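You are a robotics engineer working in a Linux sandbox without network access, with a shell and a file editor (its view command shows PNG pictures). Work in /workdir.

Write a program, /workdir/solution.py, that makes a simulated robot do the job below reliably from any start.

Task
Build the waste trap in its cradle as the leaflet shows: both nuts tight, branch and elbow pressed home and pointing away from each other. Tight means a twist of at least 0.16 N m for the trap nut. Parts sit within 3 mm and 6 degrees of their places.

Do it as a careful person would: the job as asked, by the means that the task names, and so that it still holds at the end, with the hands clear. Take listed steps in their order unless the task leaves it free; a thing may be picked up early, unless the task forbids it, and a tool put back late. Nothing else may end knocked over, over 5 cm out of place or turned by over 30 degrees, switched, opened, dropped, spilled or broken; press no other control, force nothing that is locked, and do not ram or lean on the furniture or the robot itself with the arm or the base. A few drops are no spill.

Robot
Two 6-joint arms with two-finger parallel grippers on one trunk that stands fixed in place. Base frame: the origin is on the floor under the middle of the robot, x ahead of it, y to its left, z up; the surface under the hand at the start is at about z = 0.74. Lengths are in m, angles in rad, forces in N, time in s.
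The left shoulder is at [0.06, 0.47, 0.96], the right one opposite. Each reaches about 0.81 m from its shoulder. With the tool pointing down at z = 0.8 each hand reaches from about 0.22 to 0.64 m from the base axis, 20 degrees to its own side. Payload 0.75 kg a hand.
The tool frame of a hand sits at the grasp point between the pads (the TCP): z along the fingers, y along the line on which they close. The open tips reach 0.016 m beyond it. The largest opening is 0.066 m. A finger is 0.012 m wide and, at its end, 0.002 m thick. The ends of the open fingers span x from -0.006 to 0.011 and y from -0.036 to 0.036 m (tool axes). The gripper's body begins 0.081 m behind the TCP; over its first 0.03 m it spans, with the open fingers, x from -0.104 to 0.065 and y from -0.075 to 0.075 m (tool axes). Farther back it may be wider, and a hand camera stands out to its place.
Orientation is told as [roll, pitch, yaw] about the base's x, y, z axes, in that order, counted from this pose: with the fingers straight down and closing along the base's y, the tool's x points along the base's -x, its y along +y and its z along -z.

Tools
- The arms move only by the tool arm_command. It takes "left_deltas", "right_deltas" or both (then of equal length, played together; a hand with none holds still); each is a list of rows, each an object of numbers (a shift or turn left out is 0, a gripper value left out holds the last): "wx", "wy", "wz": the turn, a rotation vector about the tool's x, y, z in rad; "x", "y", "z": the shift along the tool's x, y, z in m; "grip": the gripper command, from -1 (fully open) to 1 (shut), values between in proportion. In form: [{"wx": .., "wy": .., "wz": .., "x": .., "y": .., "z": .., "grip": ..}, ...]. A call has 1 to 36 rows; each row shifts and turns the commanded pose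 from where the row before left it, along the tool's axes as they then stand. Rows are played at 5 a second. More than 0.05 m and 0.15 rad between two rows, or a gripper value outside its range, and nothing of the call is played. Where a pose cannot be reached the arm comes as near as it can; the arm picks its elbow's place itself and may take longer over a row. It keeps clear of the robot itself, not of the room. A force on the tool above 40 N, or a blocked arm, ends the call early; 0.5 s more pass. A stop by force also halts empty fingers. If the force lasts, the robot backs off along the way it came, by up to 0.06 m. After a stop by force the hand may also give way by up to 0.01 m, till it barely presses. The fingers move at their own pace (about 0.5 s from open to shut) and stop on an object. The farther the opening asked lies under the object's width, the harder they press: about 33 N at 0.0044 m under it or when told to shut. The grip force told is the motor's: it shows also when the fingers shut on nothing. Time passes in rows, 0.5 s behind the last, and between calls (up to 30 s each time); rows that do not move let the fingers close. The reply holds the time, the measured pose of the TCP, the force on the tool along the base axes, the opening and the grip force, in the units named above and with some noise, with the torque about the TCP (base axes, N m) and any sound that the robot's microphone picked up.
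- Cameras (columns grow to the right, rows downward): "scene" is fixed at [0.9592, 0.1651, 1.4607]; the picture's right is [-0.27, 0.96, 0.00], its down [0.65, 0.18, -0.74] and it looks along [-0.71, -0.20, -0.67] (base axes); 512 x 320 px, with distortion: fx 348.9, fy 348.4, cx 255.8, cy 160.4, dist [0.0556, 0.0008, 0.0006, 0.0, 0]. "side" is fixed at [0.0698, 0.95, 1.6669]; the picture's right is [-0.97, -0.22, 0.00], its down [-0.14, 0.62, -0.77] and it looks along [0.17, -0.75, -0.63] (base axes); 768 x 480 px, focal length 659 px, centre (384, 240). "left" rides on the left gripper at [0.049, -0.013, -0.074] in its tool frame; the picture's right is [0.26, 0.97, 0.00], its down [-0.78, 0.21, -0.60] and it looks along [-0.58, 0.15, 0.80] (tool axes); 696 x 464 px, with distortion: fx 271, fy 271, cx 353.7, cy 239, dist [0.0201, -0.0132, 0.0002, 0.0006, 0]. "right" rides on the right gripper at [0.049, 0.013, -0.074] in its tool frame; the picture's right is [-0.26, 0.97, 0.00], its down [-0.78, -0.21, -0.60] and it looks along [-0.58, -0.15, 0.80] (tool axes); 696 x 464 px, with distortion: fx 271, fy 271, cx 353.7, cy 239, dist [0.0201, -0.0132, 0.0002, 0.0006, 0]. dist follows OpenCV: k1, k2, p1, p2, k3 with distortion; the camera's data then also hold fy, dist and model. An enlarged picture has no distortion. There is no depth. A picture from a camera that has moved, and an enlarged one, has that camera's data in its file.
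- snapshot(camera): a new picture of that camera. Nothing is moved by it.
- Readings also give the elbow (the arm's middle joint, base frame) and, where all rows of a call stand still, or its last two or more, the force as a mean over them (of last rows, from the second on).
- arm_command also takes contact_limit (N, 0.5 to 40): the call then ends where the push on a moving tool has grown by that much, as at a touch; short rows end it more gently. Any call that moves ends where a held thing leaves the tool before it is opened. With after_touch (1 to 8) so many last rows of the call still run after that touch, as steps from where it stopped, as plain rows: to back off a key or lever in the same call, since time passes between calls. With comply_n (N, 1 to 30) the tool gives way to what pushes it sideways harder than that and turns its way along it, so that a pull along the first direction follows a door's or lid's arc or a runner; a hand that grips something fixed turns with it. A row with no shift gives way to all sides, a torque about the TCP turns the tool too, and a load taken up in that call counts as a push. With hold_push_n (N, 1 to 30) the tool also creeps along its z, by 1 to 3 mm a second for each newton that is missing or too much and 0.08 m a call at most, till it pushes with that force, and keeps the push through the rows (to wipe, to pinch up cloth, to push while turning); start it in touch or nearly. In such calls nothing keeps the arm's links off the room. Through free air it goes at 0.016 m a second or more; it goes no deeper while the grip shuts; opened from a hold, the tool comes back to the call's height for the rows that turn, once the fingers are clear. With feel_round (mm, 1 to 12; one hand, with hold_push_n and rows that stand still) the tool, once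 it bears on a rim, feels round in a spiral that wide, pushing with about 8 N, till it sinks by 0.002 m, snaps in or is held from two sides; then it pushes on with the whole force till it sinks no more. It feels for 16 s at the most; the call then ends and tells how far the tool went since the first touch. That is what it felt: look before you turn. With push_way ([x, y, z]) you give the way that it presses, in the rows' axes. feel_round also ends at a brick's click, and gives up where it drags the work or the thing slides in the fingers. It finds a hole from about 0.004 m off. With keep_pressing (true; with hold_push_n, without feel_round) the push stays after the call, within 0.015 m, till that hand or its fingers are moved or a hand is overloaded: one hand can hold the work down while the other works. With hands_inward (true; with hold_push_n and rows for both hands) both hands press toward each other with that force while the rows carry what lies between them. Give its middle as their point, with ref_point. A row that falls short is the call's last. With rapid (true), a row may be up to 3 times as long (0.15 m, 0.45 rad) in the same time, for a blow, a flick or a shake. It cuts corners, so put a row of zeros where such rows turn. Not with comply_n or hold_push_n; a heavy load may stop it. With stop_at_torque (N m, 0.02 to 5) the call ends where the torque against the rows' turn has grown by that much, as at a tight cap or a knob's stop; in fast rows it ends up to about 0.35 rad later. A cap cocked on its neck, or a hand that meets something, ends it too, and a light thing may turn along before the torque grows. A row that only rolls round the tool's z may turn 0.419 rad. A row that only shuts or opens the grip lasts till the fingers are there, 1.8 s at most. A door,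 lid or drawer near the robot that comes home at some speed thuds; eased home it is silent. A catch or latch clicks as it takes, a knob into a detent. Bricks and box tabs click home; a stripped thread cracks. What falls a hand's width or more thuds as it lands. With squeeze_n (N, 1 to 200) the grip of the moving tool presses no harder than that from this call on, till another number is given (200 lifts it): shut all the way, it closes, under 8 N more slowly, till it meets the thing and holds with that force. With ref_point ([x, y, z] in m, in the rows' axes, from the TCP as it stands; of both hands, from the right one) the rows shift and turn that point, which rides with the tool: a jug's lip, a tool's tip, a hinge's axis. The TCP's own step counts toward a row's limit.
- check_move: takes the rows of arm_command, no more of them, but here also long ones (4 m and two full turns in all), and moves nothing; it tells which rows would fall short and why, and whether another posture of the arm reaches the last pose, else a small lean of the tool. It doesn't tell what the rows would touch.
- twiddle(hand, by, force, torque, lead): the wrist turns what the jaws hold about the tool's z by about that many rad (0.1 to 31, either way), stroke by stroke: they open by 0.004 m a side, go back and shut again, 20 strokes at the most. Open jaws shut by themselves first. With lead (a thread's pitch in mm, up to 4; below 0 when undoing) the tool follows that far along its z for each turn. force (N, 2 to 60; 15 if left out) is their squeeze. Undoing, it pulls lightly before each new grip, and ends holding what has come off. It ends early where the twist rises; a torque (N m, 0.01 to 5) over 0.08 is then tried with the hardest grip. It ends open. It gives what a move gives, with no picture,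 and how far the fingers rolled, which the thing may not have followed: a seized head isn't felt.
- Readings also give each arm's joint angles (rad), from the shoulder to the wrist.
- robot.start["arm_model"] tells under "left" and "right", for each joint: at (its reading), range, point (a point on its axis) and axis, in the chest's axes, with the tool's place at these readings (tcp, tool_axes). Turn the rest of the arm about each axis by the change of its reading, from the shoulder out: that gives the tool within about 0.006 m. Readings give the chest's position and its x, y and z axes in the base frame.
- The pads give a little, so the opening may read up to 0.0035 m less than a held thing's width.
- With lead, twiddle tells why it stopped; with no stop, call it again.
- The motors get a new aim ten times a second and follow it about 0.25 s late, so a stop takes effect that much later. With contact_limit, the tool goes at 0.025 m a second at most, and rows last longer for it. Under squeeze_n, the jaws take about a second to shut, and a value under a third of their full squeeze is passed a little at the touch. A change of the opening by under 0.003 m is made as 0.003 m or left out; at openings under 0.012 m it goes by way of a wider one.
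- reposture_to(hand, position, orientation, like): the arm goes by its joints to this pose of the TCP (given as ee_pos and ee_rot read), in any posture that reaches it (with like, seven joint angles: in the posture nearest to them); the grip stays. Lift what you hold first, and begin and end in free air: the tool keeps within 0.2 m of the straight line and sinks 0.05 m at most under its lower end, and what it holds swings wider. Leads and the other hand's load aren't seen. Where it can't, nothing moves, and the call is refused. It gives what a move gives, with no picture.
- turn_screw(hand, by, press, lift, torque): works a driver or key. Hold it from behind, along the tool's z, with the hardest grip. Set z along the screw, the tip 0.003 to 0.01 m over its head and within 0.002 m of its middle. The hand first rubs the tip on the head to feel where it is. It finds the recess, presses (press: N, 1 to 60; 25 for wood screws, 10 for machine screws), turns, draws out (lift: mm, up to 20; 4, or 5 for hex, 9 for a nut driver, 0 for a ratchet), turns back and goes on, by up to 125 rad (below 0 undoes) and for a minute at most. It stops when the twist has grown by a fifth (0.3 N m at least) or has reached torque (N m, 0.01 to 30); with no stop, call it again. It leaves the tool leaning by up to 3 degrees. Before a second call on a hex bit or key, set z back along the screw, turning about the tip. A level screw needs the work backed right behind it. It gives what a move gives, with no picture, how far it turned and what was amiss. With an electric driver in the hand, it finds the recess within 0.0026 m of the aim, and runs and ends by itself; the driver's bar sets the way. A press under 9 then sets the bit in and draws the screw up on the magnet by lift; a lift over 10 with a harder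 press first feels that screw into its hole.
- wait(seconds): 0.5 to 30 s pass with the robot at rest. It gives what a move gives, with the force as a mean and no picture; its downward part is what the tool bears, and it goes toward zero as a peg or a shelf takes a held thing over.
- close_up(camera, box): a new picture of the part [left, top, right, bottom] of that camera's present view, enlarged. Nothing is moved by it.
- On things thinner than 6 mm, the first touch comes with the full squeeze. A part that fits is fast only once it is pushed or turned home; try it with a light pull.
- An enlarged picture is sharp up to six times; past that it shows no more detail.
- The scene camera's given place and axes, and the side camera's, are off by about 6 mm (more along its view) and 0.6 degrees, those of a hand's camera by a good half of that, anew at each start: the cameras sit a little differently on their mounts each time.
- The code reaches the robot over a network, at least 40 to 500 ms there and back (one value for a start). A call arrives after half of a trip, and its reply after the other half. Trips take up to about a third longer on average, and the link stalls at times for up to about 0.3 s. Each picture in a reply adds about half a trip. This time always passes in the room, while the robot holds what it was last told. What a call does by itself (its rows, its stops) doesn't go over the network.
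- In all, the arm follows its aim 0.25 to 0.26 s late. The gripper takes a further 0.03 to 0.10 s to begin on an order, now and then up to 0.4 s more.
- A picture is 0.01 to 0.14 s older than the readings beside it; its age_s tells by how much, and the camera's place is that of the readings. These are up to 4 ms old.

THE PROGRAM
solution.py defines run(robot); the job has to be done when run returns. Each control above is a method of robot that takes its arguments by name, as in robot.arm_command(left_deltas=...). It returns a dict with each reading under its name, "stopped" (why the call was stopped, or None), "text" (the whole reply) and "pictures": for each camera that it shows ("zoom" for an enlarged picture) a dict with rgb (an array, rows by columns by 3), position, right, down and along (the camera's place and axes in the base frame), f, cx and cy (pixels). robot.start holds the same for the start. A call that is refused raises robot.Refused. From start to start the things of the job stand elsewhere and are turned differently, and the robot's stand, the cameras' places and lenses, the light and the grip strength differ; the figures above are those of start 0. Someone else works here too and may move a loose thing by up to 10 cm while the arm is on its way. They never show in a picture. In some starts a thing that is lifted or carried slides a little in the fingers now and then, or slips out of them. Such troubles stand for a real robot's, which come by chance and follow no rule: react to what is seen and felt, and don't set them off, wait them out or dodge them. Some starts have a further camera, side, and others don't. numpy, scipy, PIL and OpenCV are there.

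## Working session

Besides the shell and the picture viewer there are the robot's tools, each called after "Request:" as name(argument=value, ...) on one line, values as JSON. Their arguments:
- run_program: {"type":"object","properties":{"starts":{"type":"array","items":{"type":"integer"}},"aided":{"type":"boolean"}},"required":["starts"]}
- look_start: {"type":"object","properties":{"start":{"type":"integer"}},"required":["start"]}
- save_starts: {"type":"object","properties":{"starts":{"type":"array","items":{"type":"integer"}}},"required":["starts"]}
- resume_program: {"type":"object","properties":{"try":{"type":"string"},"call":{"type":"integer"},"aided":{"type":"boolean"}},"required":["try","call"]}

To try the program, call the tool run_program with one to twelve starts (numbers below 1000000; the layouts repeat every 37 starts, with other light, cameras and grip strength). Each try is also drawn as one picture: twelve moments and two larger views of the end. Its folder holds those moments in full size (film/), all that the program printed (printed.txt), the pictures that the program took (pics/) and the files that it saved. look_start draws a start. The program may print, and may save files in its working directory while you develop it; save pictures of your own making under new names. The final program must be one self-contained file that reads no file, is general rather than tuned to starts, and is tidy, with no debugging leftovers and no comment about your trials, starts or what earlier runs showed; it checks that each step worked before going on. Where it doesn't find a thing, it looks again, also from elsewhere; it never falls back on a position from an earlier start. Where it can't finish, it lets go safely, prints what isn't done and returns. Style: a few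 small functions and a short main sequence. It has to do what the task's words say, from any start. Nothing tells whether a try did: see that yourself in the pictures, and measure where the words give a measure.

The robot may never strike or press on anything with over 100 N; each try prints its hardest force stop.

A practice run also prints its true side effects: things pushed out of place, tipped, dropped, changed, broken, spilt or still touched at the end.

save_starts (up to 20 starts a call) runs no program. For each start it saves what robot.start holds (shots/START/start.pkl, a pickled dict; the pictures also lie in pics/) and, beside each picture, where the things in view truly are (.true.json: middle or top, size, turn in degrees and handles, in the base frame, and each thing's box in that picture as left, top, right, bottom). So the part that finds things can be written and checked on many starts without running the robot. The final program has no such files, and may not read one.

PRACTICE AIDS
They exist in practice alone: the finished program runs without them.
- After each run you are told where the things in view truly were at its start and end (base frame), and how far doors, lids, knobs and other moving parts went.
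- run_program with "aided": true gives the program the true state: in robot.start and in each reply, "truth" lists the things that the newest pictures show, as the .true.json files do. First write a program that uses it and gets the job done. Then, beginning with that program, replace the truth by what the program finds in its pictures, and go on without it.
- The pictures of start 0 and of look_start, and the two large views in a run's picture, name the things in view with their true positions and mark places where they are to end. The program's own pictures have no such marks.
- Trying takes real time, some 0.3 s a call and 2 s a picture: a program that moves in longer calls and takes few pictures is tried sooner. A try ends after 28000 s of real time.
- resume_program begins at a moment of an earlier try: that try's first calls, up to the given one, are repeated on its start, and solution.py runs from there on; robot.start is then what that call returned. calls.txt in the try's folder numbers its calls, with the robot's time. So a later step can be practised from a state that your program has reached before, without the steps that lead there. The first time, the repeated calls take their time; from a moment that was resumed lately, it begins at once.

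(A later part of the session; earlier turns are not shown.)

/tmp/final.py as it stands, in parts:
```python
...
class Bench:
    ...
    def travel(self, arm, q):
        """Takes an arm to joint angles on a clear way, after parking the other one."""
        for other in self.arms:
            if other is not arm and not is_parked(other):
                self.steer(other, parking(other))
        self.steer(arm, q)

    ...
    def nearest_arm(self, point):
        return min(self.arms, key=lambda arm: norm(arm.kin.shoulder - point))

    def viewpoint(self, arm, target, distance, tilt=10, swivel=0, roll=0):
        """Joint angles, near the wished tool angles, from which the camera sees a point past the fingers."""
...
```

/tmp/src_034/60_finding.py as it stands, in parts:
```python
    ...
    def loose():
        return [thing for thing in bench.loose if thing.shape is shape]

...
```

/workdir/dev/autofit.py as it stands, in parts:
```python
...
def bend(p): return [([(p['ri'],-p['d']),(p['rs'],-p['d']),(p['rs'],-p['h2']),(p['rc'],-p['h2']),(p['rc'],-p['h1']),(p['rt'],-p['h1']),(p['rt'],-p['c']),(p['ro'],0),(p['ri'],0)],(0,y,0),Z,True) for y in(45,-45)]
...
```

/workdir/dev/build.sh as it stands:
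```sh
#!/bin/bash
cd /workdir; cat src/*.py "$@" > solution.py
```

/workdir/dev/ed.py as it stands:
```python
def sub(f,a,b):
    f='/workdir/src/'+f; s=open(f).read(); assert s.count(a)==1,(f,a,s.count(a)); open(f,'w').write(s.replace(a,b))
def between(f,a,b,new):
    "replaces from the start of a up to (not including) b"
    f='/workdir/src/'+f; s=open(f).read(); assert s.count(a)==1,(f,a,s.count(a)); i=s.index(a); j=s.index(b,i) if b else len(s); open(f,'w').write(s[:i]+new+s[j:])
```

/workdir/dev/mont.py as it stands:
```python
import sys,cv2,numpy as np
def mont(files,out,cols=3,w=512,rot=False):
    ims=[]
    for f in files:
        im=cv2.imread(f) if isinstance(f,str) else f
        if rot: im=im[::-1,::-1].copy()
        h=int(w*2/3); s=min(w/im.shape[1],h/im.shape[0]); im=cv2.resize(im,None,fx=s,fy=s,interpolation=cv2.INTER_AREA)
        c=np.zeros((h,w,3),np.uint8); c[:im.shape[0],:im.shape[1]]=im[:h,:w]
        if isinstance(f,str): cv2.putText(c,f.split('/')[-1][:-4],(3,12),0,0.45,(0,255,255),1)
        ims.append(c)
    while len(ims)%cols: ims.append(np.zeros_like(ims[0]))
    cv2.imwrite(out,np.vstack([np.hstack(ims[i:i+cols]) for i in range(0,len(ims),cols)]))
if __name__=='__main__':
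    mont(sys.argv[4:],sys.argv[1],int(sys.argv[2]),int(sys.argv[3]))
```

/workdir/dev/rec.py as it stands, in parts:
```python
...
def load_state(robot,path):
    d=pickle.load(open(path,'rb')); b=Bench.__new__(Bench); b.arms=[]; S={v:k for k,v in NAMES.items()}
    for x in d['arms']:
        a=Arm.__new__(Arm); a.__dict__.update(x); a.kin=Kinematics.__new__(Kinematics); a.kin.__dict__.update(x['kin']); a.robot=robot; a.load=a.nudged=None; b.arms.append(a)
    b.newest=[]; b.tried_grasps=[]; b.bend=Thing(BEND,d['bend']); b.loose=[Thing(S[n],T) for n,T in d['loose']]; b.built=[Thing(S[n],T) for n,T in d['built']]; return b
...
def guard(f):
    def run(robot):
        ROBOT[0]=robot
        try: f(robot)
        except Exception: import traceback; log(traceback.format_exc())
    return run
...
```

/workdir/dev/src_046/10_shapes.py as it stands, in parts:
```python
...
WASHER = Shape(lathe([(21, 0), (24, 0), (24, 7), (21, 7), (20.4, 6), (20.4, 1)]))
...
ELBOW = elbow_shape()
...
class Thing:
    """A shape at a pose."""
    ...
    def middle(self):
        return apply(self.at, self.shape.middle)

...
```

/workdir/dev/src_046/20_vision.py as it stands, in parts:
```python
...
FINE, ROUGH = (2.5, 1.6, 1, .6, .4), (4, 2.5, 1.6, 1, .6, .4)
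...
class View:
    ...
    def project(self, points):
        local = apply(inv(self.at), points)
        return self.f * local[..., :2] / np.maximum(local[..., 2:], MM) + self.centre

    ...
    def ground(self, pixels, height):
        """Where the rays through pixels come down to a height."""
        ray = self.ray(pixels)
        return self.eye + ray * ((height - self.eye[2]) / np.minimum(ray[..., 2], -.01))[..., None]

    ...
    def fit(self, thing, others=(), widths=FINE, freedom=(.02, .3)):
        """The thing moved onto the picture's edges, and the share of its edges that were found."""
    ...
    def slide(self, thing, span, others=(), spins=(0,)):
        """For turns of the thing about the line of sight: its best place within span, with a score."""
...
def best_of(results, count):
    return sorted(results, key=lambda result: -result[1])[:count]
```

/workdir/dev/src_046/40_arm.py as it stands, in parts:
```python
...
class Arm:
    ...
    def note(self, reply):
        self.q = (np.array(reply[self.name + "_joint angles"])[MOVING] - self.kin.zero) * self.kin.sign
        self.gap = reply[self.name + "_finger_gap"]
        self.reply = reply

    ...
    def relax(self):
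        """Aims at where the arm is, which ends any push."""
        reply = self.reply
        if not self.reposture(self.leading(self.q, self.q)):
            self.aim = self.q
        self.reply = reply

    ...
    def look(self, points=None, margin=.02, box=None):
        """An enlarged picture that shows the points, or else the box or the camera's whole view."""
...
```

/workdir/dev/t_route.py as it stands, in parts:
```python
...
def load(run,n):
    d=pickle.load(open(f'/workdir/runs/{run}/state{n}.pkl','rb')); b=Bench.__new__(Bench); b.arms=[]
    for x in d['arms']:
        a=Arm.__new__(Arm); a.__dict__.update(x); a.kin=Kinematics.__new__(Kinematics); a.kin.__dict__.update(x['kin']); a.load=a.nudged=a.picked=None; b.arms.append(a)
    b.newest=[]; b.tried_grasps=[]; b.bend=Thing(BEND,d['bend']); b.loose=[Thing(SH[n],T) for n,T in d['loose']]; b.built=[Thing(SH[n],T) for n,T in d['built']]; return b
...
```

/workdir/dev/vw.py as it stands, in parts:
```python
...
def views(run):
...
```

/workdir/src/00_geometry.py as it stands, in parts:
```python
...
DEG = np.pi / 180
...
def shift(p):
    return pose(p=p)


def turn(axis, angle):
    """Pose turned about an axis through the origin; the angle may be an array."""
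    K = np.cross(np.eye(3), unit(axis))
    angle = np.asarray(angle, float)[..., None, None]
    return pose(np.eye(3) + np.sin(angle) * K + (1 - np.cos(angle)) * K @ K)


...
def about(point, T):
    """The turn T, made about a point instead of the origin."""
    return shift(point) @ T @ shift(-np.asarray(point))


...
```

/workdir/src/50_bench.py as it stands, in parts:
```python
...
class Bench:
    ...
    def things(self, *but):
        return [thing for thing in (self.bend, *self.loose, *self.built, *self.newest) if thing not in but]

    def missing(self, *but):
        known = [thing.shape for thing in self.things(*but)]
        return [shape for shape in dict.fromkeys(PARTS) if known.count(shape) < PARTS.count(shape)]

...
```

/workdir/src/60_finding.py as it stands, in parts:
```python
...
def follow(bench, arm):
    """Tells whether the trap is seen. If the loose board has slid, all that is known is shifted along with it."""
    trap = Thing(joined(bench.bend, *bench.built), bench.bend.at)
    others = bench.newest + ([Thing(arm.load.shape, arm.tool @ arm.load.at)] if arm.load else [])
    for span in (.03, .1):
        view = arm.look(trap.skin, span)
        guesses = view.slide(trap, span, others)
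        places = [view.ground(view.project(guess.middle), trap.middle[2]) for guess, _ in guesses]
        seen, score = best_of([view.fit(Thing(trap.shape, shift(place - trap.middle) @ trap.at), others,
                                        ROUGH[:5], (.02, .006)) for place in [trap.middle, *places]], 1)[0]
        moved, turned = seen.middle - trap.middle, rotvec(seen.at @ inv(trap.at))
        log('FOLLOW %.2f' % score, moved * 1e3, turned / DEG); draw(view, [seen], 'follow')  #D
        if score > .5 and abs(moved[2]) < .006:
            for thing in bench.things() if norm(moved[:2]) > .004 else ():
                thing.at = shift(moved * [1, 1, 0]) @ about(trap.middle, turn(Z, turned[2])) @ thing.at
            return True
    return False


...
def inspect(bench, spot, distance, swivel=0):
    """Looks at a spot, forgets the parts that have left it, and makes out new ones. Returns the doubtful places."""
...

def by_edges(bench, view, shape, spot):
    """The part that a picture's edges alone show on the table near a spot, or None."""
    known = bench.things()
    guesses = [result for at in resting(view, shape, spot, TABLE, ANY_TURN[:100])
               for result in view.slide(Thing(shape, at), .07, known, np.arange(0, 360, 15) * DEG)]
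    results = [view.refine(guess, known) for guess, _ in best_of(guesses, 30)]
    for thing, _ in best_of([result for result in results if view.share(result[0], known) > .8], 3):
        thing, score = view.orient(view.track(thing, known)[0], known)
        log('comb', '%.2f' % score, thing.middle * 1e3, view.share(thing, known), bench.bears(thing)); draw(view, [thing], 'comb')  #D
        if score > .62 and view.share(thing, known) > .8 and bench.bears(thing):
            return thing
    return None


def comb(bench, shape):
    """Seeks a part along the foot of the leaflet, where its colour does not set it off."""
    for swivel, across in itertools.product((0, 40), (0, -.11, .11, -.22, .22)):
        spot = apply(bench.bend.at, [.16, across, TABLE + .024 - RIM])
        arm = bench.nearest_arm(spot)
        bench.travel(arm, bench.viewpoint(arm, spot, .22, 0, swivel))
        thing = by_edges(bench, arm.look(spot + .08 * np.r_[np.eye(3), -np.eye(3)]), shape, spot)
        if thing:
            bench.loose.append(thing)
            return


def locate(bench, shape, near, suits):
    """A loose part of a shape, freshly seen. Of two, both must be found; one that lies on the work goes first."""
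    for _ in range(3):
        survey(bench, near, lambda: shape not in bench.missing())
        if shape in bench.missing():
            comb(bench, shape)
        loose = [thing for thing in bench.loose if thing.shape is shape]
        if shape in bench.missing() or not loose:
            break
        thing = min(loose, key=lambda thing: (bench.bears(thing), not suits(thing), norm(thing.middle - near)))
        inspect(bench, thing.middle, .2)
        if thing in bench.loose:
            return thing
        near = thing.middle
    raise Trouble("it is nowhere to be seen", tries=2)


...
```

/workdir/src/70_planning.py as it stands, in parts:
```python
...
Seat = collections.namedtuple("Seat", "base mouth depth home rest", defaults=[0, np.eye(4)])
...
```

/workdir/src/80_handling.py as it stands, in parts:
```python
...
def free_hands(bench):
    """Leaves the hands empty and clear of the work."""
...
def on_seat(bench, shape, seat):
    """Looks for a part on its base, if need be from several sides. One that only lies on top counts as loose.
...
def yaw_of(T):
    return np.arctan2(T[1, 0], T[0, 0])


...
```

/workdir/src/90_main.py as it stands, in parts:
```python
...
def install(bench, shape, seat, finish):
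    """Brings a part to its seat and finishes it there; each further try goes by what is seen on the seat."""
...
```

```bash
cd /workdir; python3 - <<'E'
import sys; sys.path.insert(0,'dev')
from ed import *
sub('60_finding.py','''        if thing:
            bench.loose.append(thing)
            return
''','''        if thing:
            bench.loose.append(thing)
            inspect(bench, thing.middle, .2, swivel - 40)
        if shape not in bench.missing():
            return
''')
sub('60_finding.py','''    """Seeks a part along the foot of the leaflet, where its colour does not set it off."""''','''    """Seeks a part along the foot of the leaflet, where its colour does not set it off. A second look confirms it."""''')
E
grep -n "" runs/046_start133/calls.txt | sed -n 248,257p; sed -n 706,724p runs/046_start143/calls.txt; sed -n 836,850p runs/046_start143/log.txt | cut -c1-100
cat > dev/x_res.py <<'E'

def run(robot):
    robot_t = robot.start['t']
    if robot_t < 600:
        bench = load_state(robot, '/workdir/runs/046_start133/state206.pkl')
        for a in bench.arms: a.note(robot.start); a.relax(); a.picked = None
        gone = min((t for t in bench.loose if t.shape is WASHER), key=lambda t: 0); bench.loose.remove(gone)
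        shape, seat, finish = WASHER, Seat(bench.built[1], .072 * Z, .042), shove
    else:
        bench = load_state(robot, '/workdir/runs/046_start143/state647.pkl')
        for a in bench.arms: a.note(robot.start); a.relax(); a.picked = None
        bench.loose = []
        shape, finish = ELBOW, press_home
        seat = Seat(bench.built[1], .072 * Z, .012, .008, turn(Z, yaw_of(bench.bend.at) - np.pi / 2 - .06))
    on_seat(bench, shape, seat)
    if shape is ELBOW: comb(bench, shape)
    try:
        install(bench, shape, seat, finish)
    finally:
        free_hands(bench)
run = guard(run)
E
dev/build.sh dev/rec.py dev/x_res.py
```

```text
248:248 406.1 s arm_command
249:249 406.2 s close_up
250:250 407.8 s arm_command
251:251 410.8 s arm_command
252:252 412.0 s arm_command
253:253 414.6 s reposture_to
254:254 414.7 s close_up
255:255 415.3 s close_up
256:256 417.6 s arm_command
257:257 419.2 s reposture_to
706 1592.5 s arm_command
707 1596.1 s arm_command
708 1597.2 s arm_command
709 1599.2 s reposture_to
710 1603.2 s reposture_to
711 1604.7 s reposture_to
712 1605.0 s close_up
713 1606.3 s close_up
714 1607.6 s close_up
715 1625.4 s arm_command
716 1626.7 s reposture_to
717 1627.0 s close_up
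718 1628.2 s close_up
719 1646.5 s arm_command
720 1647.9 s reposture_to
721 1650.5 s reposture_to
722 1651.8 s reposture_to
723 1652.1 s close_up
724 1653.3 s close_up
FOLLOW 0.57 [-48.75  -9.69   1.  ] [-0.4   0.36 -1.31]
   # 713 follow
SEAT elbow 0.32 [-0.46  4.33] short 8.3 [-0.62 -1.18] yaw 40.6
   # 714 seat
FOLLOW 0.64 [0.76 0.07 0.71] [-0.06 -0.09 -2.14]
   # 717 follow
SEAT elbow 0.27 [2.   1.03] short 28.1 [-1.45 -2.42] yaw 87.2
   # 718 seat
FOLLOW 0.60 [ 0.65 -1.46 -0.92] [-0.06 -0.09 -0.54]
   # 723 follow
SEAT elbow 0.36 [20.33 12.22] short 14.5 [-10.4   -8.94] yaw 10.0
   # 724 seat
   # 727 wide
   # 730 wide
identify False [ 0.19 -0.2   0.78] [('elbow', np.float64(0.0)), ('elbow', np.float64(0.0)), ('elbow'
```

```bash
cd /workdir; python3 - <<'E'
import sys; sys.path.insert(0,'dev')
from ed import *
sub('60_finding.py',"for thing in bench.things() if norm(moved[:2]) > .004 else ():","for thing in bench.things() if norm(moved[:2]) > .004 or abs(turned[2]) > 1.5 * DEG else ():")
E
dev/build.sh dev/rec.py dev/x_res.py; grep -h ^FOLLOW runs/04[456]_*/log.txt | sed 's/.*\] \[//; s/\]//' | awk '{a=$3<0?-$3:$3; h[int(a*4)/4]++} END{for(k in h) print k,h[k]}' | sort -n | tr '\n' ';'
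```

```text
0 414;0.25 246;0.5 100;0.75 17;1 4;1.25 1;2 1;2.5 6;
```

Request:
resume_program(try="046_start133", call=251)

```text
start 133: the program ran to its end; ended at 467 s after 43 calls; force stops 0; side effects: none; picture: runs/047_start133/film.png
truly, at the start (base frame, m): long pipe middle [0.488, 0.181, 0.81], turned 57.0 degrees; sealing washer middle [0.29, 0.1, 0.771], turned -90.0 degrees; short pipe middle [0.504, -0.074, 0.794], turned 24.0 degrees; sealing washer middle [0.29, -0.2, 0.771], turned -90.0 degrees; trap nut middle [0.392, 0.095, 0.769], turned 101.0 degrees; appliance branch middle [0.376, 0.244, 0.777], turned 78.0 degrees; trap nut middle [0.24, -0.287, 0.769], turned -12.0 degrees; outlet elbow middle [0.242, -0.063, 0.782], turned -173.0 degrees; trap bend middle [0.4, -0.05, 0.811], turned -90.0 degrees; waste trap board middle [0.36, -0.05, 0.782], turned -90.0 degrees; leaflet middle [0.675, -0.04, 0.873], turned -85.0 degrees
truly, at the end (base frame, m): long pipe middle [0.4, -0.005, 0.885], turned 102.0 degrees; sealing washer middle [0.401, -0.005, 0.866], turned -79.0 degrees; short pipe middle [0.4, -0.094, 0.869], turned 25.0 degrees; sealing washer middle [0.4, -0.095, 0.866], turned -177.0 degrees; trap nut middle [0.392, 0.095, 0.769], turned 101.0 degrees; appliance branch middle [0.376, 0.244, 0.778], turned 78.0 degrees; trap nut middle [0.24, -0.287, 0.769], turned -12.0 degrees; outlet elbow middle [0.242, -0.063, 0.782], turned -173.0 degrees
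```

```bash
cd /workdir; grep -E "SEAT|plan|lower|TROUBLE|ROUTE|poke|FREE|miss" runs/047_start133/log.txt | cut -c1-140
```

```text
SEAT washer 0.81 [-1.14  2.47] short 35.4 [-11.81  27.01] yaw 93.4 share 0.72
plan washer right cost 3.5 pitch 15 lean 35 [-21.44  -5.75  15.09] 1
plan washer right cost 3.6 pitch 15 lean 34 [-21.44  -5.75  15.09] 1
plan washer right cost 3.6 pitch 15 lean 34 [-21.44  -5.75  15.09] 1
  miss [ 0.43 -1.26 -3.24]
  miss [-0.06  0.94 -1.96]
  miss [-0.26 -0.97  2.19]
  miss [-0.03 -0.96  2.16]
  miss [ 0.54  0.19 -0.36]
FREE 3.898927769655565
lower [ 2.17 -1.99 10.77] [ -0. -41.   3.   2.  -4.   5.] tip 0.0
lower [0.53 0.44 7.8 ] [  4. -46.   9.  -6.  -8.   1.] tip 0.0
lower [-0.04 -0.87 -3.2 ] [  3. -24.   6.  -5.  -6.   6.] tip 0.1
SEAT washer 0.90 [-0.19  0.03] short -1.9 [-0.65  0.06] yaw -1.5 share 0.37
```

Request:
resume_program(try="046_start143", call=711)

```text
start 143: the program ran to its end; ended at 1659 s after 17 calls; force stops 0; side effects: none; picture: runs/048_start143/film.png
truly, at the start (base frame, m): long pipe middle [0.265, -0.017, 0.81], turned -101.0 degrees; sealing washer middle [0.29, 0.1, 0.771], turned -90.0 degrees; short pipe middle [0.453, -0.377, 0.794], turned 42.0 degrees; sealing washer middle [0.29, -0.2, 0.771], turned -90.0 degrees; trap nut middle [0.329, 0.271, 0.769], turned -167.0 degrees; appliance branch middle [0.45, 0.301, 0.775], turned 125.0 degrees; trap nut middle [0.482, -0.097, 0.769], turned -18.0 degrees; outlet elbow middle [0.478, -0.019, 0.781], turned -10.0 degrees; trap bend middle [0.4, -0.05, 0.811], turned -90.0 degrees; waste trap board middle [0.36, -0.05, 0.782], turned -90.0 degrees; leaflet middle [0.662, -0.074, 0.873], turned -92.0 degrees
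truly, at the end (base frame, m): long pipe middle [0.355, -0.015, 0.885], turned -140.0 degrees; sealing washer middle [0.354, -0.015, 0.866], turned -62.0 degrees; short pipe middle [0.347, -0.104, 0.869], turned 20.0 degrees; sealing washer middle [0.346, -0.104, 0.866], turned 14.0 degrees; trap nut middle [0.347, -0.104, 0.863], turned -95.0 degrees; appliance branch middle [0.355, 0.002, 0.95], turned -94.0 degrees; trap nut middle [0.354, -0.014, 0.863], turned -159.0 degrees; outlet elbow middle [0.549, -0.001, 0.764], turned 91.0 degrees; trap bend middle [0.35, -0.059, 0.811], turned -95.0 degrees; waste trap board middle [0.311, -0.056, 0.782], turned -94.0 degrees; leaflet middle [0.662, -0.074, 0.873], turned -92.0 degrees
```

```bash
cd /workdir; cut -c1-170 runs/048_start143/log.txt | tail -30
```

```text
FOLLOW 0.24 [-38.49   6.77 -13.91] [-0.13 -0.17  0.35]
   # 5 follow
FOLLOW 0.34 [-47.79 -12.42  -3.09] [ 0.19  0.22 -0.11]
   # 6 follow
SEAT elbow 0.18 [-7.3  -5.36] short 0.3 [5.63 7.59] yaw -113.2 share 1.00
   # 7 seat
FOLLOW 0.17 [ 0.26 30.04  3.76] [-0.07  0.13 -0.19]
   # 10 follow
FOLLOW 0.26 [-58.8  -12.55   1.24] [-0.19  0.23 -0.18]
   # 11 follow
SEAT elbow 0.29 [ 0.59 37.07] short 66.7 [ -5.01 -52.81] yaw 24.9 share 1.00
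   # 12 seat
FOLLOW 0.17 [-21.66  27.26  -7.44] [-0.17 -0.04 -0.05]
   # 15 follow
FOLLOW 0.19 [-17.48  29.65  -5.86] [ 0.17  0.2  -0.1 ]
   # 16 follow
SEAT elbow 0.26 [ 50.79 -18.57] short 75.3 [-55.06  15.07] yaw 104.7 share 1.00
   # 17 seat
Traceback (most recent call last):
  File "solution.py", line 1811, in run
    try: f(robot)
         ~^^^^^^^
  File "solution.py", line 1829, in run
    on_seat(bench, shape, seat)
    ~~~~~~~^^^^^^^^^^^^^^^^^^^^
  File "solution.py", line 1595, in on_seat
    raise Trouble("the trap is no longer where it was")
<run_path>.Trouble: the trap is no longer where it was
```

```bash
cd /workdir; python3 - <<'E'
import sys; sys.path.insert(0,'dev')
from ed import *
between('60_finding.py',"    for span in (.03, .1):\n        view = arm.look(trap.skin, span)","        moved, turned = seen.middle",'''    for span, yaws in ((.03, (0,)), (.1, (0, -.05, .05, -.1, .1))):
        view, guesses = arm.look(trap.skin, span), [trap.at]
        for at in about(trap.middle, turn(Z, yaws)) @ trap.at:
            guesses += [shift(view.ground(view.project(guess.middle), trap.middle[2]) - trap.middle) @ at
                        for guess, _ in view.slide(Thing(trap.shape, at), span, others)]
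        seen, score = best_of([view.fit(Thing(trap.shape, at), others, ROUGH[:5], (.02, .006)) for at in guesses], 1)[0]
''')
E
cat > dev/t_fol.py <<'E'
import sys,time; sys.path.insert(0,'/workdir/dev')
from t_route import *
V=views('048_start143')
for ns in ((5,6),(10,11),(15,16)):
    b=load('046_start143',647); it=iter(ns); arm=b.arms[1]; arm.look=lambda *a:V(next(it))[0]; t=time.time(); print(follow(b,arm),b.bend.at[:3,3],yaw_of(b.bend.at)/DEG,time.time()-t)
E
python3 dev/t_fol.py
```

```text
FOLLOW 0.24 [-38.49   6.77 -13.91] [-0.13 -0.17  0.35]
FOLLOW 0.59 [-50.04 -12.46   2.68] [ 0.57 -0.31 -5.57]
True [ 0.35 -0.06  0.87] -4.941918803226158 4.655489683151245
FOLLOW 0.17 [ 0.26 30.04  3.76] [-0.07  0.13 -0.19]
FOLLOW 0.53 [-49.06 -11.4    2.04] [ 0.09 -0.38 -5.52]
True [ 0.36 -0.05  0.87] -4.894770199776384 4.569830417633057
FOLLOW 0.17 [-21.66  27.26  -7.44] [-0.17 -0.04 -0.05]
FOLLOW 0.23 [-18.39  29.68  -5.76] [ 0.29  0.21 -3.06]
False [ 0.41 -0.04  0.87] 0.6248861810364514 4.690819978713989
```

```bash
cd /workdir; sed -i 's/    seat = Seat(bench.built\[1\], .072 \* Z, .012, .008, turn(Z, yaw_of(bench.bend.at) - np.pi \/ 2 - .06))/    seat = Seat(bench.built[1], .072 * Z, .012, .008, turn(Z, -np.pi \/ 2 - .085))/' dev/x_res.py; dev/build.sh dev/rec.py dev/x_res.py
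```

```text
(no output)
```

Request:
resume_program(try="046_start143", call=711)

```text
start 143: the program ran to its end; ended at 2366 s after 240 calls; force stops 0; side effects: none; picture: runs/049_start143/film.png
truly, at the start (base frame, m): long pipe middle [0.265, -0.017, 0.81], turned -101.0 degrees; sealing washer middle [0.29, 0.1, 0.771], turned -90.0 degrees; short pipe middle [0.453, -0.377, 0.794], turned 42.0 degrees; sealing washer middle [0.29, -0.2, 0.771], turned -90.0 degrees; trap nut middle [0.329, 0.271, 0.769], turned -167.0 degrees; appliance branch middle [0.45, 0.301, 0.775], turned 125.0 degrees; trap nut middle [0.482, -0.097, 0.769], turned -18.0 degrees; outlet elbow middle [0.478, -0.019, 0.781], turned -10.0 degrees; trap bend middle [0.4, -0.05, 0.811], turned -90.0 degrees; waste trap board middle [0.36, -0.05, 0.782], turned -90.0 degrees; leaflet middle [0.662, -0.074, 0.873], turned -92.0 degrees
truly, at the end (base frame, m): long pipe middle [0.355, -0.015, 0.885], turned -140.0 degrees; short pipe middle [0.347, -0.104, 0.869], turned 20.0 degrees; trap nut middle [0.347, -0.104, 0.863], turned -95.0 degrees; appliance branch middle [0.355, 0.002, 0.95], turned -94.0 degrees; trap nut middle [0.354, -0.014, 0.863], turned -159.0 degrees; outlet elbow middle [0.549, -0.001, 0.764], turned 91.0 degrees
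trouble elbow it is nowhere to be seen
trouble elbow it is nowhere to be seen
```

```bash
cd /workdir; d=runs/049_start143; grep -E "^comb|relook|TROUBLE" $d/log.txt | grep -v "#" | cut -c1-110 | head -40; python3 dev/mont.py /tmp/m.png 4 350 $(ls $d/v*_comb.jpg | head -12)
```

```text
comb 0.45 [506.36 -42.71 823.  ] 0.7014388489208633 False
comb 0.30 [512.66 -46.35 810.65] 0.8327137546468402 True
comb 0.29 [509.67 -78.66 778.05] 1.0 True
TROUBLE elbow it is nowhere to be seen
comb 0.34 [520.67 -37.34 812.17] 0.8243243243243243 True
comb 0.34 [515.75 -37.69 810.95] 0.8700564971751412 True
comb 0.37 [508.19 -41.53 820.97] 0.7543859649122807 False
comb 0.29 [ 511.5  -150.03  786.59] 0.9352331606217616 True
comb 0.27 [ 513.48 -166.28  803.4 ] 1.0 True
comb 0.30 [ 528.62 -225.18  751.26] 1.0 False
comb 0.34 [537.43  41.55 772.79] 1.0 True
comb 0.34 [539.74  28.98 811.64] 1.0 True
comb 0.35 [534.81  34.71 773.77] 1.0 True
comb 0.43 [ 489.   -251.92  813.69] 0.6978193146417445 True
comb 0.32 [ 506.53 -242.43  784.87] 0.8650385604113111 True
comb 0.33 [ 506.29 -220.83  796.72] 0.5668380462724936 True
comb 0.49 [563.99 117.45 823.84] 0.8032786885245902 False
comb 0.43 [567.55 120.75 816.55] 0.8285714285714286 True
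comb 0.37 [577.78 105.04 807.72] 0.787917737789203 True
comb 0.35 [522.26 -47.14 813.25] 0.8235294117647058 True
comb 0.39 [522.28 -46.07 806.29] 0.8643122676579925 True
comb 0.34 [543.07 -50.88 805.94] 0.7918454935622318 True
comb 0.44 [ 582.05 -215.49  776.07] 0.8125 False
comb 0.50 [ 577.12 -211.19  783.6 ] 0.7793696275071633 True
comb 0.51 [ 577.11 -211.19  783.6 ] 0.7793696275071633 True
comb 0.35 [535.08  41.88 776.27] 1.0 True
comb 0.35 [540.11  28.63 813.8 ] 0.9845758354755784 True
comb 0.39 [549.18   8.93 768.66] 1.0 True
comb 0.29 [ 505.25 -286.4   803.54] 0.9385342789598109 True
comb 0.30 [ 506.72 -299.74  777.76] 1.0 True
comb 0.23 [ 502.29 -251.22  801.53] 0.6683291770573566 True
comb 0.31 [580.99 131.14 808.86] 0.8383838383838383 True
comb 0.28 [519.29 126.33 786.26] 0.9407008086253369 True
comb 0.27 [579.68 130.93 799.85] 0.8131487889273357 True
TROUBLE elbow it is nowhere to be seen
```

View /tmp/m.png

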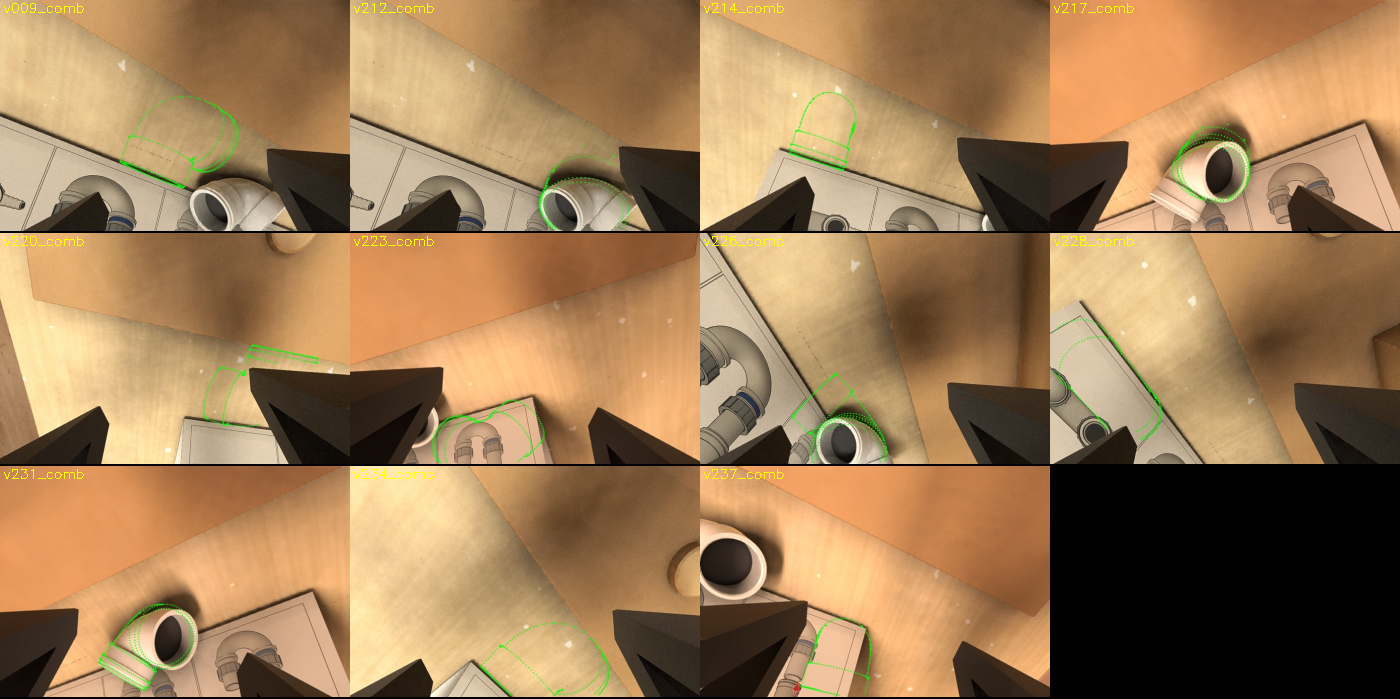

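```bash
cd /workdir; cp src/60_finding.py dev/finding_with_comb.py.txt; python3 - <<'E'
import sys; sys.path.insert(0,'dev')
from ed import *
between('60_finding.py','def by_edges','def locate(','')
sub('60_finding.py','''        if shape in bench.missing():
            comb(bench, shape)
''','')
E
dev/final.sh /tmp/final.py; python3 dev/lint.py /tmp/final.py; dev/build.sh dev/rec.py dev/g.py; rm -rf dev/src_050; cp -r src dev/src_050
cat > dev/t_steer.py <<'E'
import sys,time; sys.path.insert(0,'/workdir/dev')
from t_route import *
b=load('046_start143',186); rng=np.random.default_rng(0)
for arm in b.arms:
    def jump(c,arm=arm): arm.q=arm.aim=c; N[0]+=1
    arm.jump=jump
for k in range(25):
    N=[0]; th=b.loose[rng.integers(len(b.loose))]; arm=b.nearest_arm(th.middle); t=time.time()
    b.travel(arm,b.viewpoint(arm,th.middle,.2,0,rng.choice([-40,0,40]))); print(N[0],'%.1fs'%(time.time()-t),end=' | ')
E
python3 dev/t_steer.py
```

```text
1714 lines
unused top ['run']
long function lower 30
1 1.1s | 2 0.2s | 2 0.2s | 2 0.2s | 2 0.2s | 2 0.2s | 2 0.1s | 2 0.2s | 2 0.2s | 2 0.2s | 2 0.1s | 1 0.2s | 2 0.2s | 1 0.1s | 2 0.1s | 1 0.2s | 2 0.2s | 1 0.1s | 1 0.1s | 1 0.1s | 1 0.1s | 1 0.1s | 1 0.1s | 1 0.1s | 2 0.1s | 
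```

Request:
run_program(starts=[183,184,148,149,152,155,163,180,151,160,171,178])

```text
start 183: the program ran to its end; ended at 1119 s after 655 calls; force stops 0; side effects: none; picture: runs/050_start183/film.png
truly, at the start (base frame, m): long pipe middle [0.36, 0.124, 0.81], turned -158.0 degrees; sealing washer middle [0.29, 0.15, 0.771], turned -90.0 degrees; short pipe middle [0.419, -0.31, 0.794], turned 72.0 degrees; sealing washer middle [0.29, -0.15, 0.771], turned -90.0 degrees; trap nut middle [0.242, -0.039, 0.769], turned -99.0 degrees; appliance branch middle [0.497, 0.317, 0.777], turned 159.0 degrees; trap nut middle [0.232, -0.303, 0.769], turned 177.0 degrees; outlet elbow middle [0.566, -0.272, 0.762], turned 1.0 degrees; trap bend middle [0.4, 0.0, 0.811], turned -90.0 degrees; waste trap board middle [0.36, 0.0, 0.782], turned -90.0 degrees; leaflet middle [0.657, 0.049, 0.873], turned -91.0 degrees
truly, at the end (base frame, m): long pipe middle [0.4, 0.046, 0.885], turned 57.0 degrees; sealing washer middle [0.4, 0.045, 0.866], turned 105.0 degrees; short pipe middle [0.4, -0.044, 0.869], turned 111.0 degrees; sealing washer middle [0.4, -0.045, 0.866], turned 23.0 degrees; trap nut middle [0.4, 0.046, 0.863], turned 113.0 degrees; appliance branch middle [0.4, 0.062, 0.95], turned -90.0 degrees; trap nut middle [0.4, -0.044, 0.863], turned 60.0 degrees; outlet elbow middle [0.4, -0.054, 0.92], turned -92.0 degrees

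start 184: the program ran to its end; ended at 1319 s after 687 calls; force stops 1, the hardest at 40 N; side effects: none; picture: runs/050_start184/film.png
truly, at the start (base frame, m): long pipe middle [0.47, 0.101, 0.81], turned 6.0 degrees; sealing washer middle [0.34, 0.05, 0.771], turned -90.0 degrees; short pipe middle [0.253, -0.297, 0.794], turned 79.0 degrees; sealing washer middle [0.34, -0.25, 0.771], turned -90.0 degrees; trap nut middle [0.288, 0.172, 0.769], turned -115.0 degrees; appliance branch middle [0.558, 0.155, 0.777], turned -87.0 degrees; trap nut middle [0.343, -0.148, 0.769], turned -3.0 degrees; outlet elbow middle [0.36, -0.487, 0.762], turned -11.0 degrees; trap bend middle [0.45, -0.1, 0.811], turned -90.0 degrees; waste trap board middle [0.41, -0.1, 0.782], turned -90.0 degrees
truly, at the end (base frame, m): long pipe middle [0.45, -0.055, 0.885], turned 66.0 degrees; sealing washer middle [0.451, -0.054, 0.866], turned -47.0 degrees; short pipe middle [0.451, -0.145, 0.869], turned 90.0 degrees; sealing washer middle [0.451, -0.144, 0.866], turned -68.0 degrees; trap nut middle [0.451, -0.144, 0.863], turned -81.0 degrees; appliance branch middle [0.451, -0.038, 0.95], turned -90.0 degrees; trap nut middle [0.451, -0.054, 0.863], turned 83.0 degrees; outlet elbow middle [0.451, -0.154, 0.92], turned -90.0 degrees
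trouble nut the right arm is stopped on its way

start 148: the program ran to its end; ended at 1101 s after 652 calls; force stops 0; side effects: none; picture: runs/050_start148/film.png
truly, at the start (base frame, m): long pipe middle [0.421, 0.192, 0.81], turned -56.0 degrees; sealing washer middle [0.29, 0.15, 0.771], turned -90.0 degrees; short pipe middle [0.231, -0.214, 0.794], turned 109.0 degrees; sealing washer middle [0.29, -0.15, 0.771], turned -90.0 degrees; trap nut middle [0.261, 0.258, 0.769], turned 30.0 degrees; appliance branch middle [0.224, 0.03, 0.777], turned 43.0 degrees; trap nut middle [0.488, -0.234, 0.769], turned -174.0 degrees; outlet elbow middle [0.326, -0.232, 0.782], turned 158.0 degrees; trap bend middle [0.4, 0.0, 0.811], turned -90.0 degrees; waste trap board middle [0.36, 0.0, 0.782], turned -90.0 degrees
truly, at the end (base frame, m): long pipe middle [0.4, 0.045, 0.885], turned -166.0 degrees; sealing washer middle [0.4, 0.045, 0.866], turned -55.0 degrees; short pipe middle [0.401, -0.044, 0.869], turned -158.0 degrees; sealing washer middle [0.4, -0.044, 0.866], turned -33.0 degrees; trap nut middle [0.4, 0.046, 0.863], turned 11.0 degrees; appliance branch middle [0.4, 0.062, 0.95], turned -89.0 degrees; trap nut middle [0.401, -0.044, 0.863], turned -154.0 degrees; outlet elbow middle [0.4, -0.054, 0.92], turned -91.0 degrees
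trouble washer it is pinched too deep to go over the pipe

start 149: the program ran to its end; ended at 1172 s after 698 calls; force stops 1, the hardest at 40 N; side effects: none; picture: runs/050_start149/film.png
truly, at the start (base frame, m): long pipe middle [0.394, 0.16, 0.81], turned -110.0 degrees; sealing washer middle [0.29, 0.15, 0.771], turned -90.0 degrees; short pipe middle [0.504, 0.056, 0.794], turned -111.0 degrees; sealing washer middle [0.29, -0.15, 0.771], turned -90.0 degrees; trap nut middle [0.245, 0.349, 0.769], turned 100.0 degrees; appliance branch middle [0.308, 0.07, 0.777], turned 176.0 degrees; trap nut middle [0.223, -0.244, 0.769], turned -68.0 degrees; outlet elbow middle [0.457, -0.222, 0.78], turned -61.0 degrees; trap bend middle [0.4, 0.0, 0.811], turned -90.0 degrees; waste trap board middle [0.36, 0.0, 0.782], turned -90.0 degrees; leaflet middle [0.693, 0.031, 0.873], turned -100.0 degrees
truly, at the end (base frame, m): long pipe middle [0.399, 0.045, 0.885], turned -67.0 degrees; sealing washer middle [0.399, 0.045, 0.866], turned 129.0 degrees; short pipe middle [0.4, -0.044, 0.869], turned -22.0 degrees; sealing washer middle [0.4, -0.044, 0.866], turned 37.0 degrees; trap nut middle [0.4, -0.044, 0.863], turned -169.0 degrees; appliance branch middle [0.4, 0.062, 0.95], turned -90.0 degrees; trap nut middle [0.4, 0.046, 0.863], turned -165.0 degrees; outlet elbow middle [0.4, -0.054, 0.92], turned -90.0 degrees

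start 152: the program ran to its end; ended at 1247 s after 716 calls; force stops 0; side effects: none; picture: runs/050_start152/film.png
truly, at the start (base frame, m): long pipe middle [0.488, 0.338, 0.81], turned -85.0 degrees; sealing washer middle [0.29, 0.2, 0.771], turned -90.0 degrees; short pipe middle [0.286, -0.285, 0.794], turned -32.0 degrees; sealing washer middle [0.29, -0.1, 0.771], turned -90.0 degrees; trap nut middle [0.267, 0.098, 0.769], turned -82.0 degrees; appliance branch middle [0.373, 0.178, 0.777], turned 120.0 degrees; trap nut middle [0.337, -0.184, 0.769], turned -7.0 degrees; outlet elbow middle [0.484, 0.052, 0.782], turned -115.0 degrees; trap bend middle [0.4, 0.05, 0.811], turned -90.0 degrees; waste trap board middle [0.36, 0.05, 0.782], turned -90.0 degrees; leaflet middle [0.682, 0.007, 0.873], turned -85.0 degrees
truly, at the end (base frame, m): long pipe middle [0.4, 0.095, 0.885], turned -102.0 degrees; sealing washer middle [0.4, 0.095, 0.866], turned 74.0 degrees; short pipe middle [0.4, 0.005, 0.869], turned 157.0 degrees; sealing washer middle [0.4, 0.005, 0.866], turned 166.0 degrees; trap nut middle [0.4, 0.095, 0.863], turned 137.0 degrees; appliance branch middle [0.401, 0.112, 0.95], turned -92.0 degrees; trap nut middle [0.4, 0.005, 0.863], turned 23.0 degrees; outlet elbow middle [0.4, -0.005, 0.92], turned -90.0 degrees

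start 155: the program ran to its end; ended at 1154 s after 655 calls; force stops 0; side effects: none; picture: runs/050_start155/film.png
truly, at the start (base frame, m): long pipe middle [0.233, -0.005, 0.81], turned -80.0 degrees; sealing washer middle [0.29, 0.1, 0.771], turned -90.0 degrees; short pipe middle [0.257, -0.273, 0.794], turned -78.0 degrees; sealing washer middle [0.29, -0.2, 0.771], turned -90.0 degrees; trap nut middle [0.496, 0.257, 0.769], turned 16.0 degrees; appliance branch middle [0.281, 0.186, 0.777], turned 95.0 degrees; trap nut middle [0.487, -0.107, 0.769], turned 61.0 degrees; outlet elbow middle [0.327, -0.331, 0.782], turned -111.0 degrees; trap bend middle [0.4, -0.05, 0.811], turned -90.0 degrees; waste trap board middle [0.36, -0.05, 0.782], turned -90.0 degrees; leaflet middle [0.689, -0.084, 0.873], turned -99.0 degrees
truly, at the end (base frame, m): long pipe middle [0.4, -0.004, 0.885], turned -46.0 degrees; sealing washer middle [0.401, -0.005, 0.866], turned -48.0 degrees; short pipe middle [0.401, -0.094, 0.869], turned 22.0 degrees; sealing washer middle [0.4, -0.094, 0.866], turned -88.0 degrees; trap nut middle [0.401, -0.095, 0.863], turned 129.0 degrees; appliance branch middle [0.401, 0.012, 0.95], turned -91.0 degrees; trap nut middle [0.401, -0.005, 0.863], turned -48.0 degrees; outlet elbow middle [0.401, -0.105, 0.92], turned -90.0 degrees
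trouble elbow the trap is not to be seen under it

start 163: the program ran to its end; ended at 736 s after 541 calls; force stops 0; side effects: trap washer1 on the floor; picture: runs/050_start163/film.png
truly, at the start (base frame, m): long pipe middle [0.31, 0.016, 0.81], turned 113.0 degrees; sealing washer middle [0.39, 0.1, 0.771], turned -90.0 degrees; short pipe middle [0.554, -0.357, 0.794], turned 52.0 degrees; sealing washer middle [0.39, -0.2, 0.771], turned -90.0 degrees; trap nut middle [0.369, 0.278, 0.769], turned 90.0 degrees; appliance branch middle [0.606, 0.239, 0.777], turned -135.0 degrees; trap nut middle [0.409, -0.097, 0.769], turned -116.0 degrees; outlet elbow middle [0.587, -0.171, 0.782], turned 15.0 degrees; trap bend middle [0.5, -0.05, 0.811], turned -90.0 degrees; waste trap board middle [0.46, -0.05, 0.782], turned -90.0 degrees
truly, at the end (base frame, m): long pipe middle [0.5, -0.006, 0.885], turned -180.0 degrees; sealing washer middle [0.5, -0.006, 0.866], turned -22.0 degrees; short pipe middle [0.5, -0.095, 0.869], turned 62.0 degrees; sealing washer middle [-0.714, -1.43, 0.024], turned 178.0 degrees; trap nut middle [0.369, 0.278, 0.769], turned 90.0 degrees; appliance branch middle [0.606, 0.239, 0.777], turned -135.0 degrees; trap nut middle [0.409, -0.097, 0.769], turned -116.0 degrees; outlet elbow middle [0.587, -0.171, 0.782], turned 15.0 degrees
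trouble washer the right arm is stopped on its way
trouble washer it is nowhere to be seen
trouble washer it is nowhere to be seen
Not done: second washer (it is nowhere to be seen), first nut, second nut, branch, elbow

start 180: the program ran to its end; ended at 1298 s after 700 calls; force stops 0; side effects: none; picture: runs/050_start180/film.png
truly, at the start (base frame, m): long pipe middle [0.265, -0.017, 0.81], turned -101.0 degrees; sealing washer middle [0.29, 0.1, 0.771], turned -90.0 degrees; short pipe middle [0.453, -0.377, 0.794], turned 42.0 degrees; sealing washer middle [0.29, -0.2, 0.771], turned -90.0 degrees; trap nut middle [0.329, 0.271, 0.769], turned -167.0 degrees; appliance branch middle [0.45, 0.301, 0.775], turned 125.0 degrees; trap nut middle [0.482, -0.097, 0.769], turned -18.0 degrees; outlet elbow middle [0.478, -0.019, 0.781], turned -10.0 degrees; trap bend middle [0.4, -0.05, 0.811], turned -90.0 degrees; waste trap board middle [0.36, -0.05, 0.782], turned -90.0 degrees; leaflet middle [0.662, -0.074, 0.873], turned -92.0 degrees
truly, at the end (base frame, m): long pipe middle [0.4, -0.006, 0.885], turned 88.0 degrees; sealing washer middle [0.4, -0.006, 0.866], turned -44.0 degrees; short pipe middle [0.4, -0.095, 0.869], turned 111.0 degrees; sealing washer middle [0.4, -0.095, 0.866], turned -91.0 degrees; trap nut middle [0.4, -0.095, 0.863], turned -92.0 degrees; appliance branch middle [0.399, 0.011, 0.95], turned -89.0 degrees; trap nut middle [0.4, -0.005, 0.863], turned -157.0 degrees; outlet elbow middle [0.4, -0.105, 0.92], turned -91.0 degrees

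start 151: the program ran to its end; ended at 1643 s after 836 calls; force stops 0; side effects: none; picture: runs/050_start151/film.png
truly, at the start (base frame, m): long pipe middle [0.424, -0.118, 0.81], turned -15.0 degrees; sealing washer middle [0.44, 0.1, 0.771], turned -90.0 degrees; short pipe middle [0.436, -0.259, 0.794], turned 91.0 degrees; sealing washer middle [0.44, -0.2, 0.771], turned -90.0 degrees; trap nut middle [0.476, 0.193, 0.769], turned -81.0 degrees; appliance branch middle [0.475, 0.307, 0.769], turned 52.0 degrees; trap nut middle [0.627, -0.091, 0.769], turned -73.0 degrees; outlet elbow middle [0.624, -0.44, 0.762], turned -6.0 degrees; trap bend middle [0.55, -0.05, 0.811], turned -90.0 degrees; waste trap board middle [0.51, -0.05, 0.782], turned -90.0 degrees
truly, at the end (base frame, m): long pipe middle [0.55, -0.005, 0.885], turned 45.0 degrees; sealing washer middle [0.55, -0.005, 0.866], turned -94.0 degrees; short pipe middle [0.551, -0.094, 0.869], turned 22.0 degrees; sealing washer middle [0.551, -0.094, 0.866], turned 177.0 degrees; trap nut middle [0.55, -0.004, 0.863], turned -172.0 degrees; appliance branch middle [0.55, 0.012, 0.95], turned -89.0 degrees; trap nut middle [0.55, -0.094, 0.863], turned -72.0 degrees; outlet elbow middle [0.55, -0.104, 0.92], turned -91.0 degrees

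start 160: the program ran to its end; ended at 1192 s after 723 calls; force stops 0; side effects: none; picture: runs/050_start160/film.png
truly, at the start (base frame, m): long pipe middle [0.255, 0.301, 0.81], turned 129.0 degrees; sealing washer middle [0.34, 0.25, 0.771], turned -90.0 degrees; short pipe middle [0.434, -0.023, 0.794], turned 28.0 degrees; sealing washer middle [0.34, -0.05, 0.771], turned -90.0 degrees; trap nut middle [0.382, 0.36, 0.769], turned 18.0 degrees; appliance branch middle [0.385, 0.467, 0.77], turned -174.0 degrees; trap nut middle [0.315, 0.11, 0.769], turned -71.0 degrees; outlet elbow middle [0.55, -0.193, 0.782], turned 115.0 degrees; trap bend middle [0.45, 0.1, 0.811], turned -90.0 degrees; waste trap board middle [0.41, 0.1, 0.782], turned -90.0 degrees; leaflet middle [0.745, 0.078, 0.873], turned -104.0 degrees
truly, at the end (base frame, m): long pipe middle [0.449, 0.145, 0.885], turned 20.0 degrees; sealing washer middle [0.449, 0.145, 0.866], turned -6.0 degrees; short pipe middle [0.45, 0.056, 0.869], turned -24.0 degrees; sealing washer middle [0.45, 0.055, 0.866], turned -74.0 degrees; trap nut middle [0.45, 0.055, 0.863], turned -40.0 degrees; appliance branch middle [0.449, 0.162, 0.95], turned -88.0 degrees; trap nut middle [0.45, 0.145, 0.863], turned -72.0 degrees; outlet elbow middle [0.45, 0.045, 0.92], turned -90.0 degrees
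trouble washer it has slipped out of the fingers

start 171: the program ran to its end; ended at 1456 s after 950 calls; force stops 0; side effects: none; picture: runs/050_start171/film.png
truly, at the start (base frame, m): long pipe middle [0.419, -0.086, 0.81], turned -40.0 degrees; sealing washer middle [0.44, 0.05, 0.771], turned -90.0 degrees; short pipe middle [0.515, -0.392, 0.794], turned 158.0 degrees; sealing washer middle [0.44, -0.25, 0.771], turned -90.0 degrees; trap nut middle [0.393, 0.223, 0.769], turned 39.0 degrees; appliance branch middle [0.64, 0.159, 0.777], turned 160.0 degrees; trap nut middle [0.42, -0.433, 0.769], turned -143.0 degrees; outlet elbow middle [0.653, -0.404, 0.781], turned -2.0 degrees; trap bend middle [0.55, -0.1, 0.811], turned -90.0 degrees; waste trap board middle [0.51, -0.1, 0.782], turned -90.0 degrees
truly, at the end (base frame, m): long pipe middle [0.551, -0.054, 0.885], turned -95.0 degrees; sealing washer middle [0.55, -0.055, 0.866], turned -57.0 degrees; short pipe middle [0.55, -0.145, 0.869], turned 111.0 degrees; sealing washer middle [0.55, -0.145, 0.866], turned 166.0 degrees; trap nut middle [0.55, -0.055, 0.863], turned 112.0 degrees; appliance branch middle [0.55, -0.038, 0.95], turned -89.0 degrees; trap nut middle [0.551, -0.145, 0.863], turned -77.0 degrees; outlet elbow middle [0.551, -0.155, 0.92], turned -91.0 degrees
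trouble washer it is pinched too deep to go over the pipe

start 178: the program ran to its end; ended at 1015 s after 597 calls; force stops 0; side effects: none; picture: runs/050_start178/film.png
truly, at the start (base frame, m): long pipe middle [0.329, 0.03, 0.81], turned -4.0 degrees; sealing washer middle [0.29, 0.2, 0.771], turned -90.0 degrees; short pipe middle [0.473, 0.158, 0.794], turned -52.0 degrees; sealing washer middle [0.29, -0.1, 0.771], turned -90.0 degrees; trap nut middle [0.396, 0.211, 0.769], turned 165.0 degrees; appliance branch middle [0.241, 0.357, 0.777], turned 91.0 degrees; trap nut middle [0.514, -0.248, 0.769], turned -80.0 degrees; outlet elbow middle [0.345, -0.181, 0.782], turned -44.0 degrees; trap bend middle [0.4, 0.05, 0.811], turned -90.0 degrees; waste trap board middle [0.36, 0.05, 0.782], turned -90.0 degrees; leaflet middle [0.688, 0.081, 0.873], turned -90.0 degrees
truly, at the end (base frame, m): long pipe middle [0.4, 0.095, 0.885], turned -22.0 degrees; sealing washer middle [0.4, 0.095, 0.866], turned -119.0 degrees; short pipe middle [0.399, 0.006, 0.869], turned 23.0 degrees; sealing washer middle [0.4, 0.005, 0.866], turned -153.0 degrees; trap nut middle [0.4, 0.095, 0.863], turned -30.0 degrees; appliance branch middle [0.401, 0.112, 0.95], turned -92.0 degrees; trap nut middle [0.4, 0.005, 0.863], turned -29.0 degrees; outlet elbow middle [0.399, -0.005, 0.92], turned -93.0 degrees
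```

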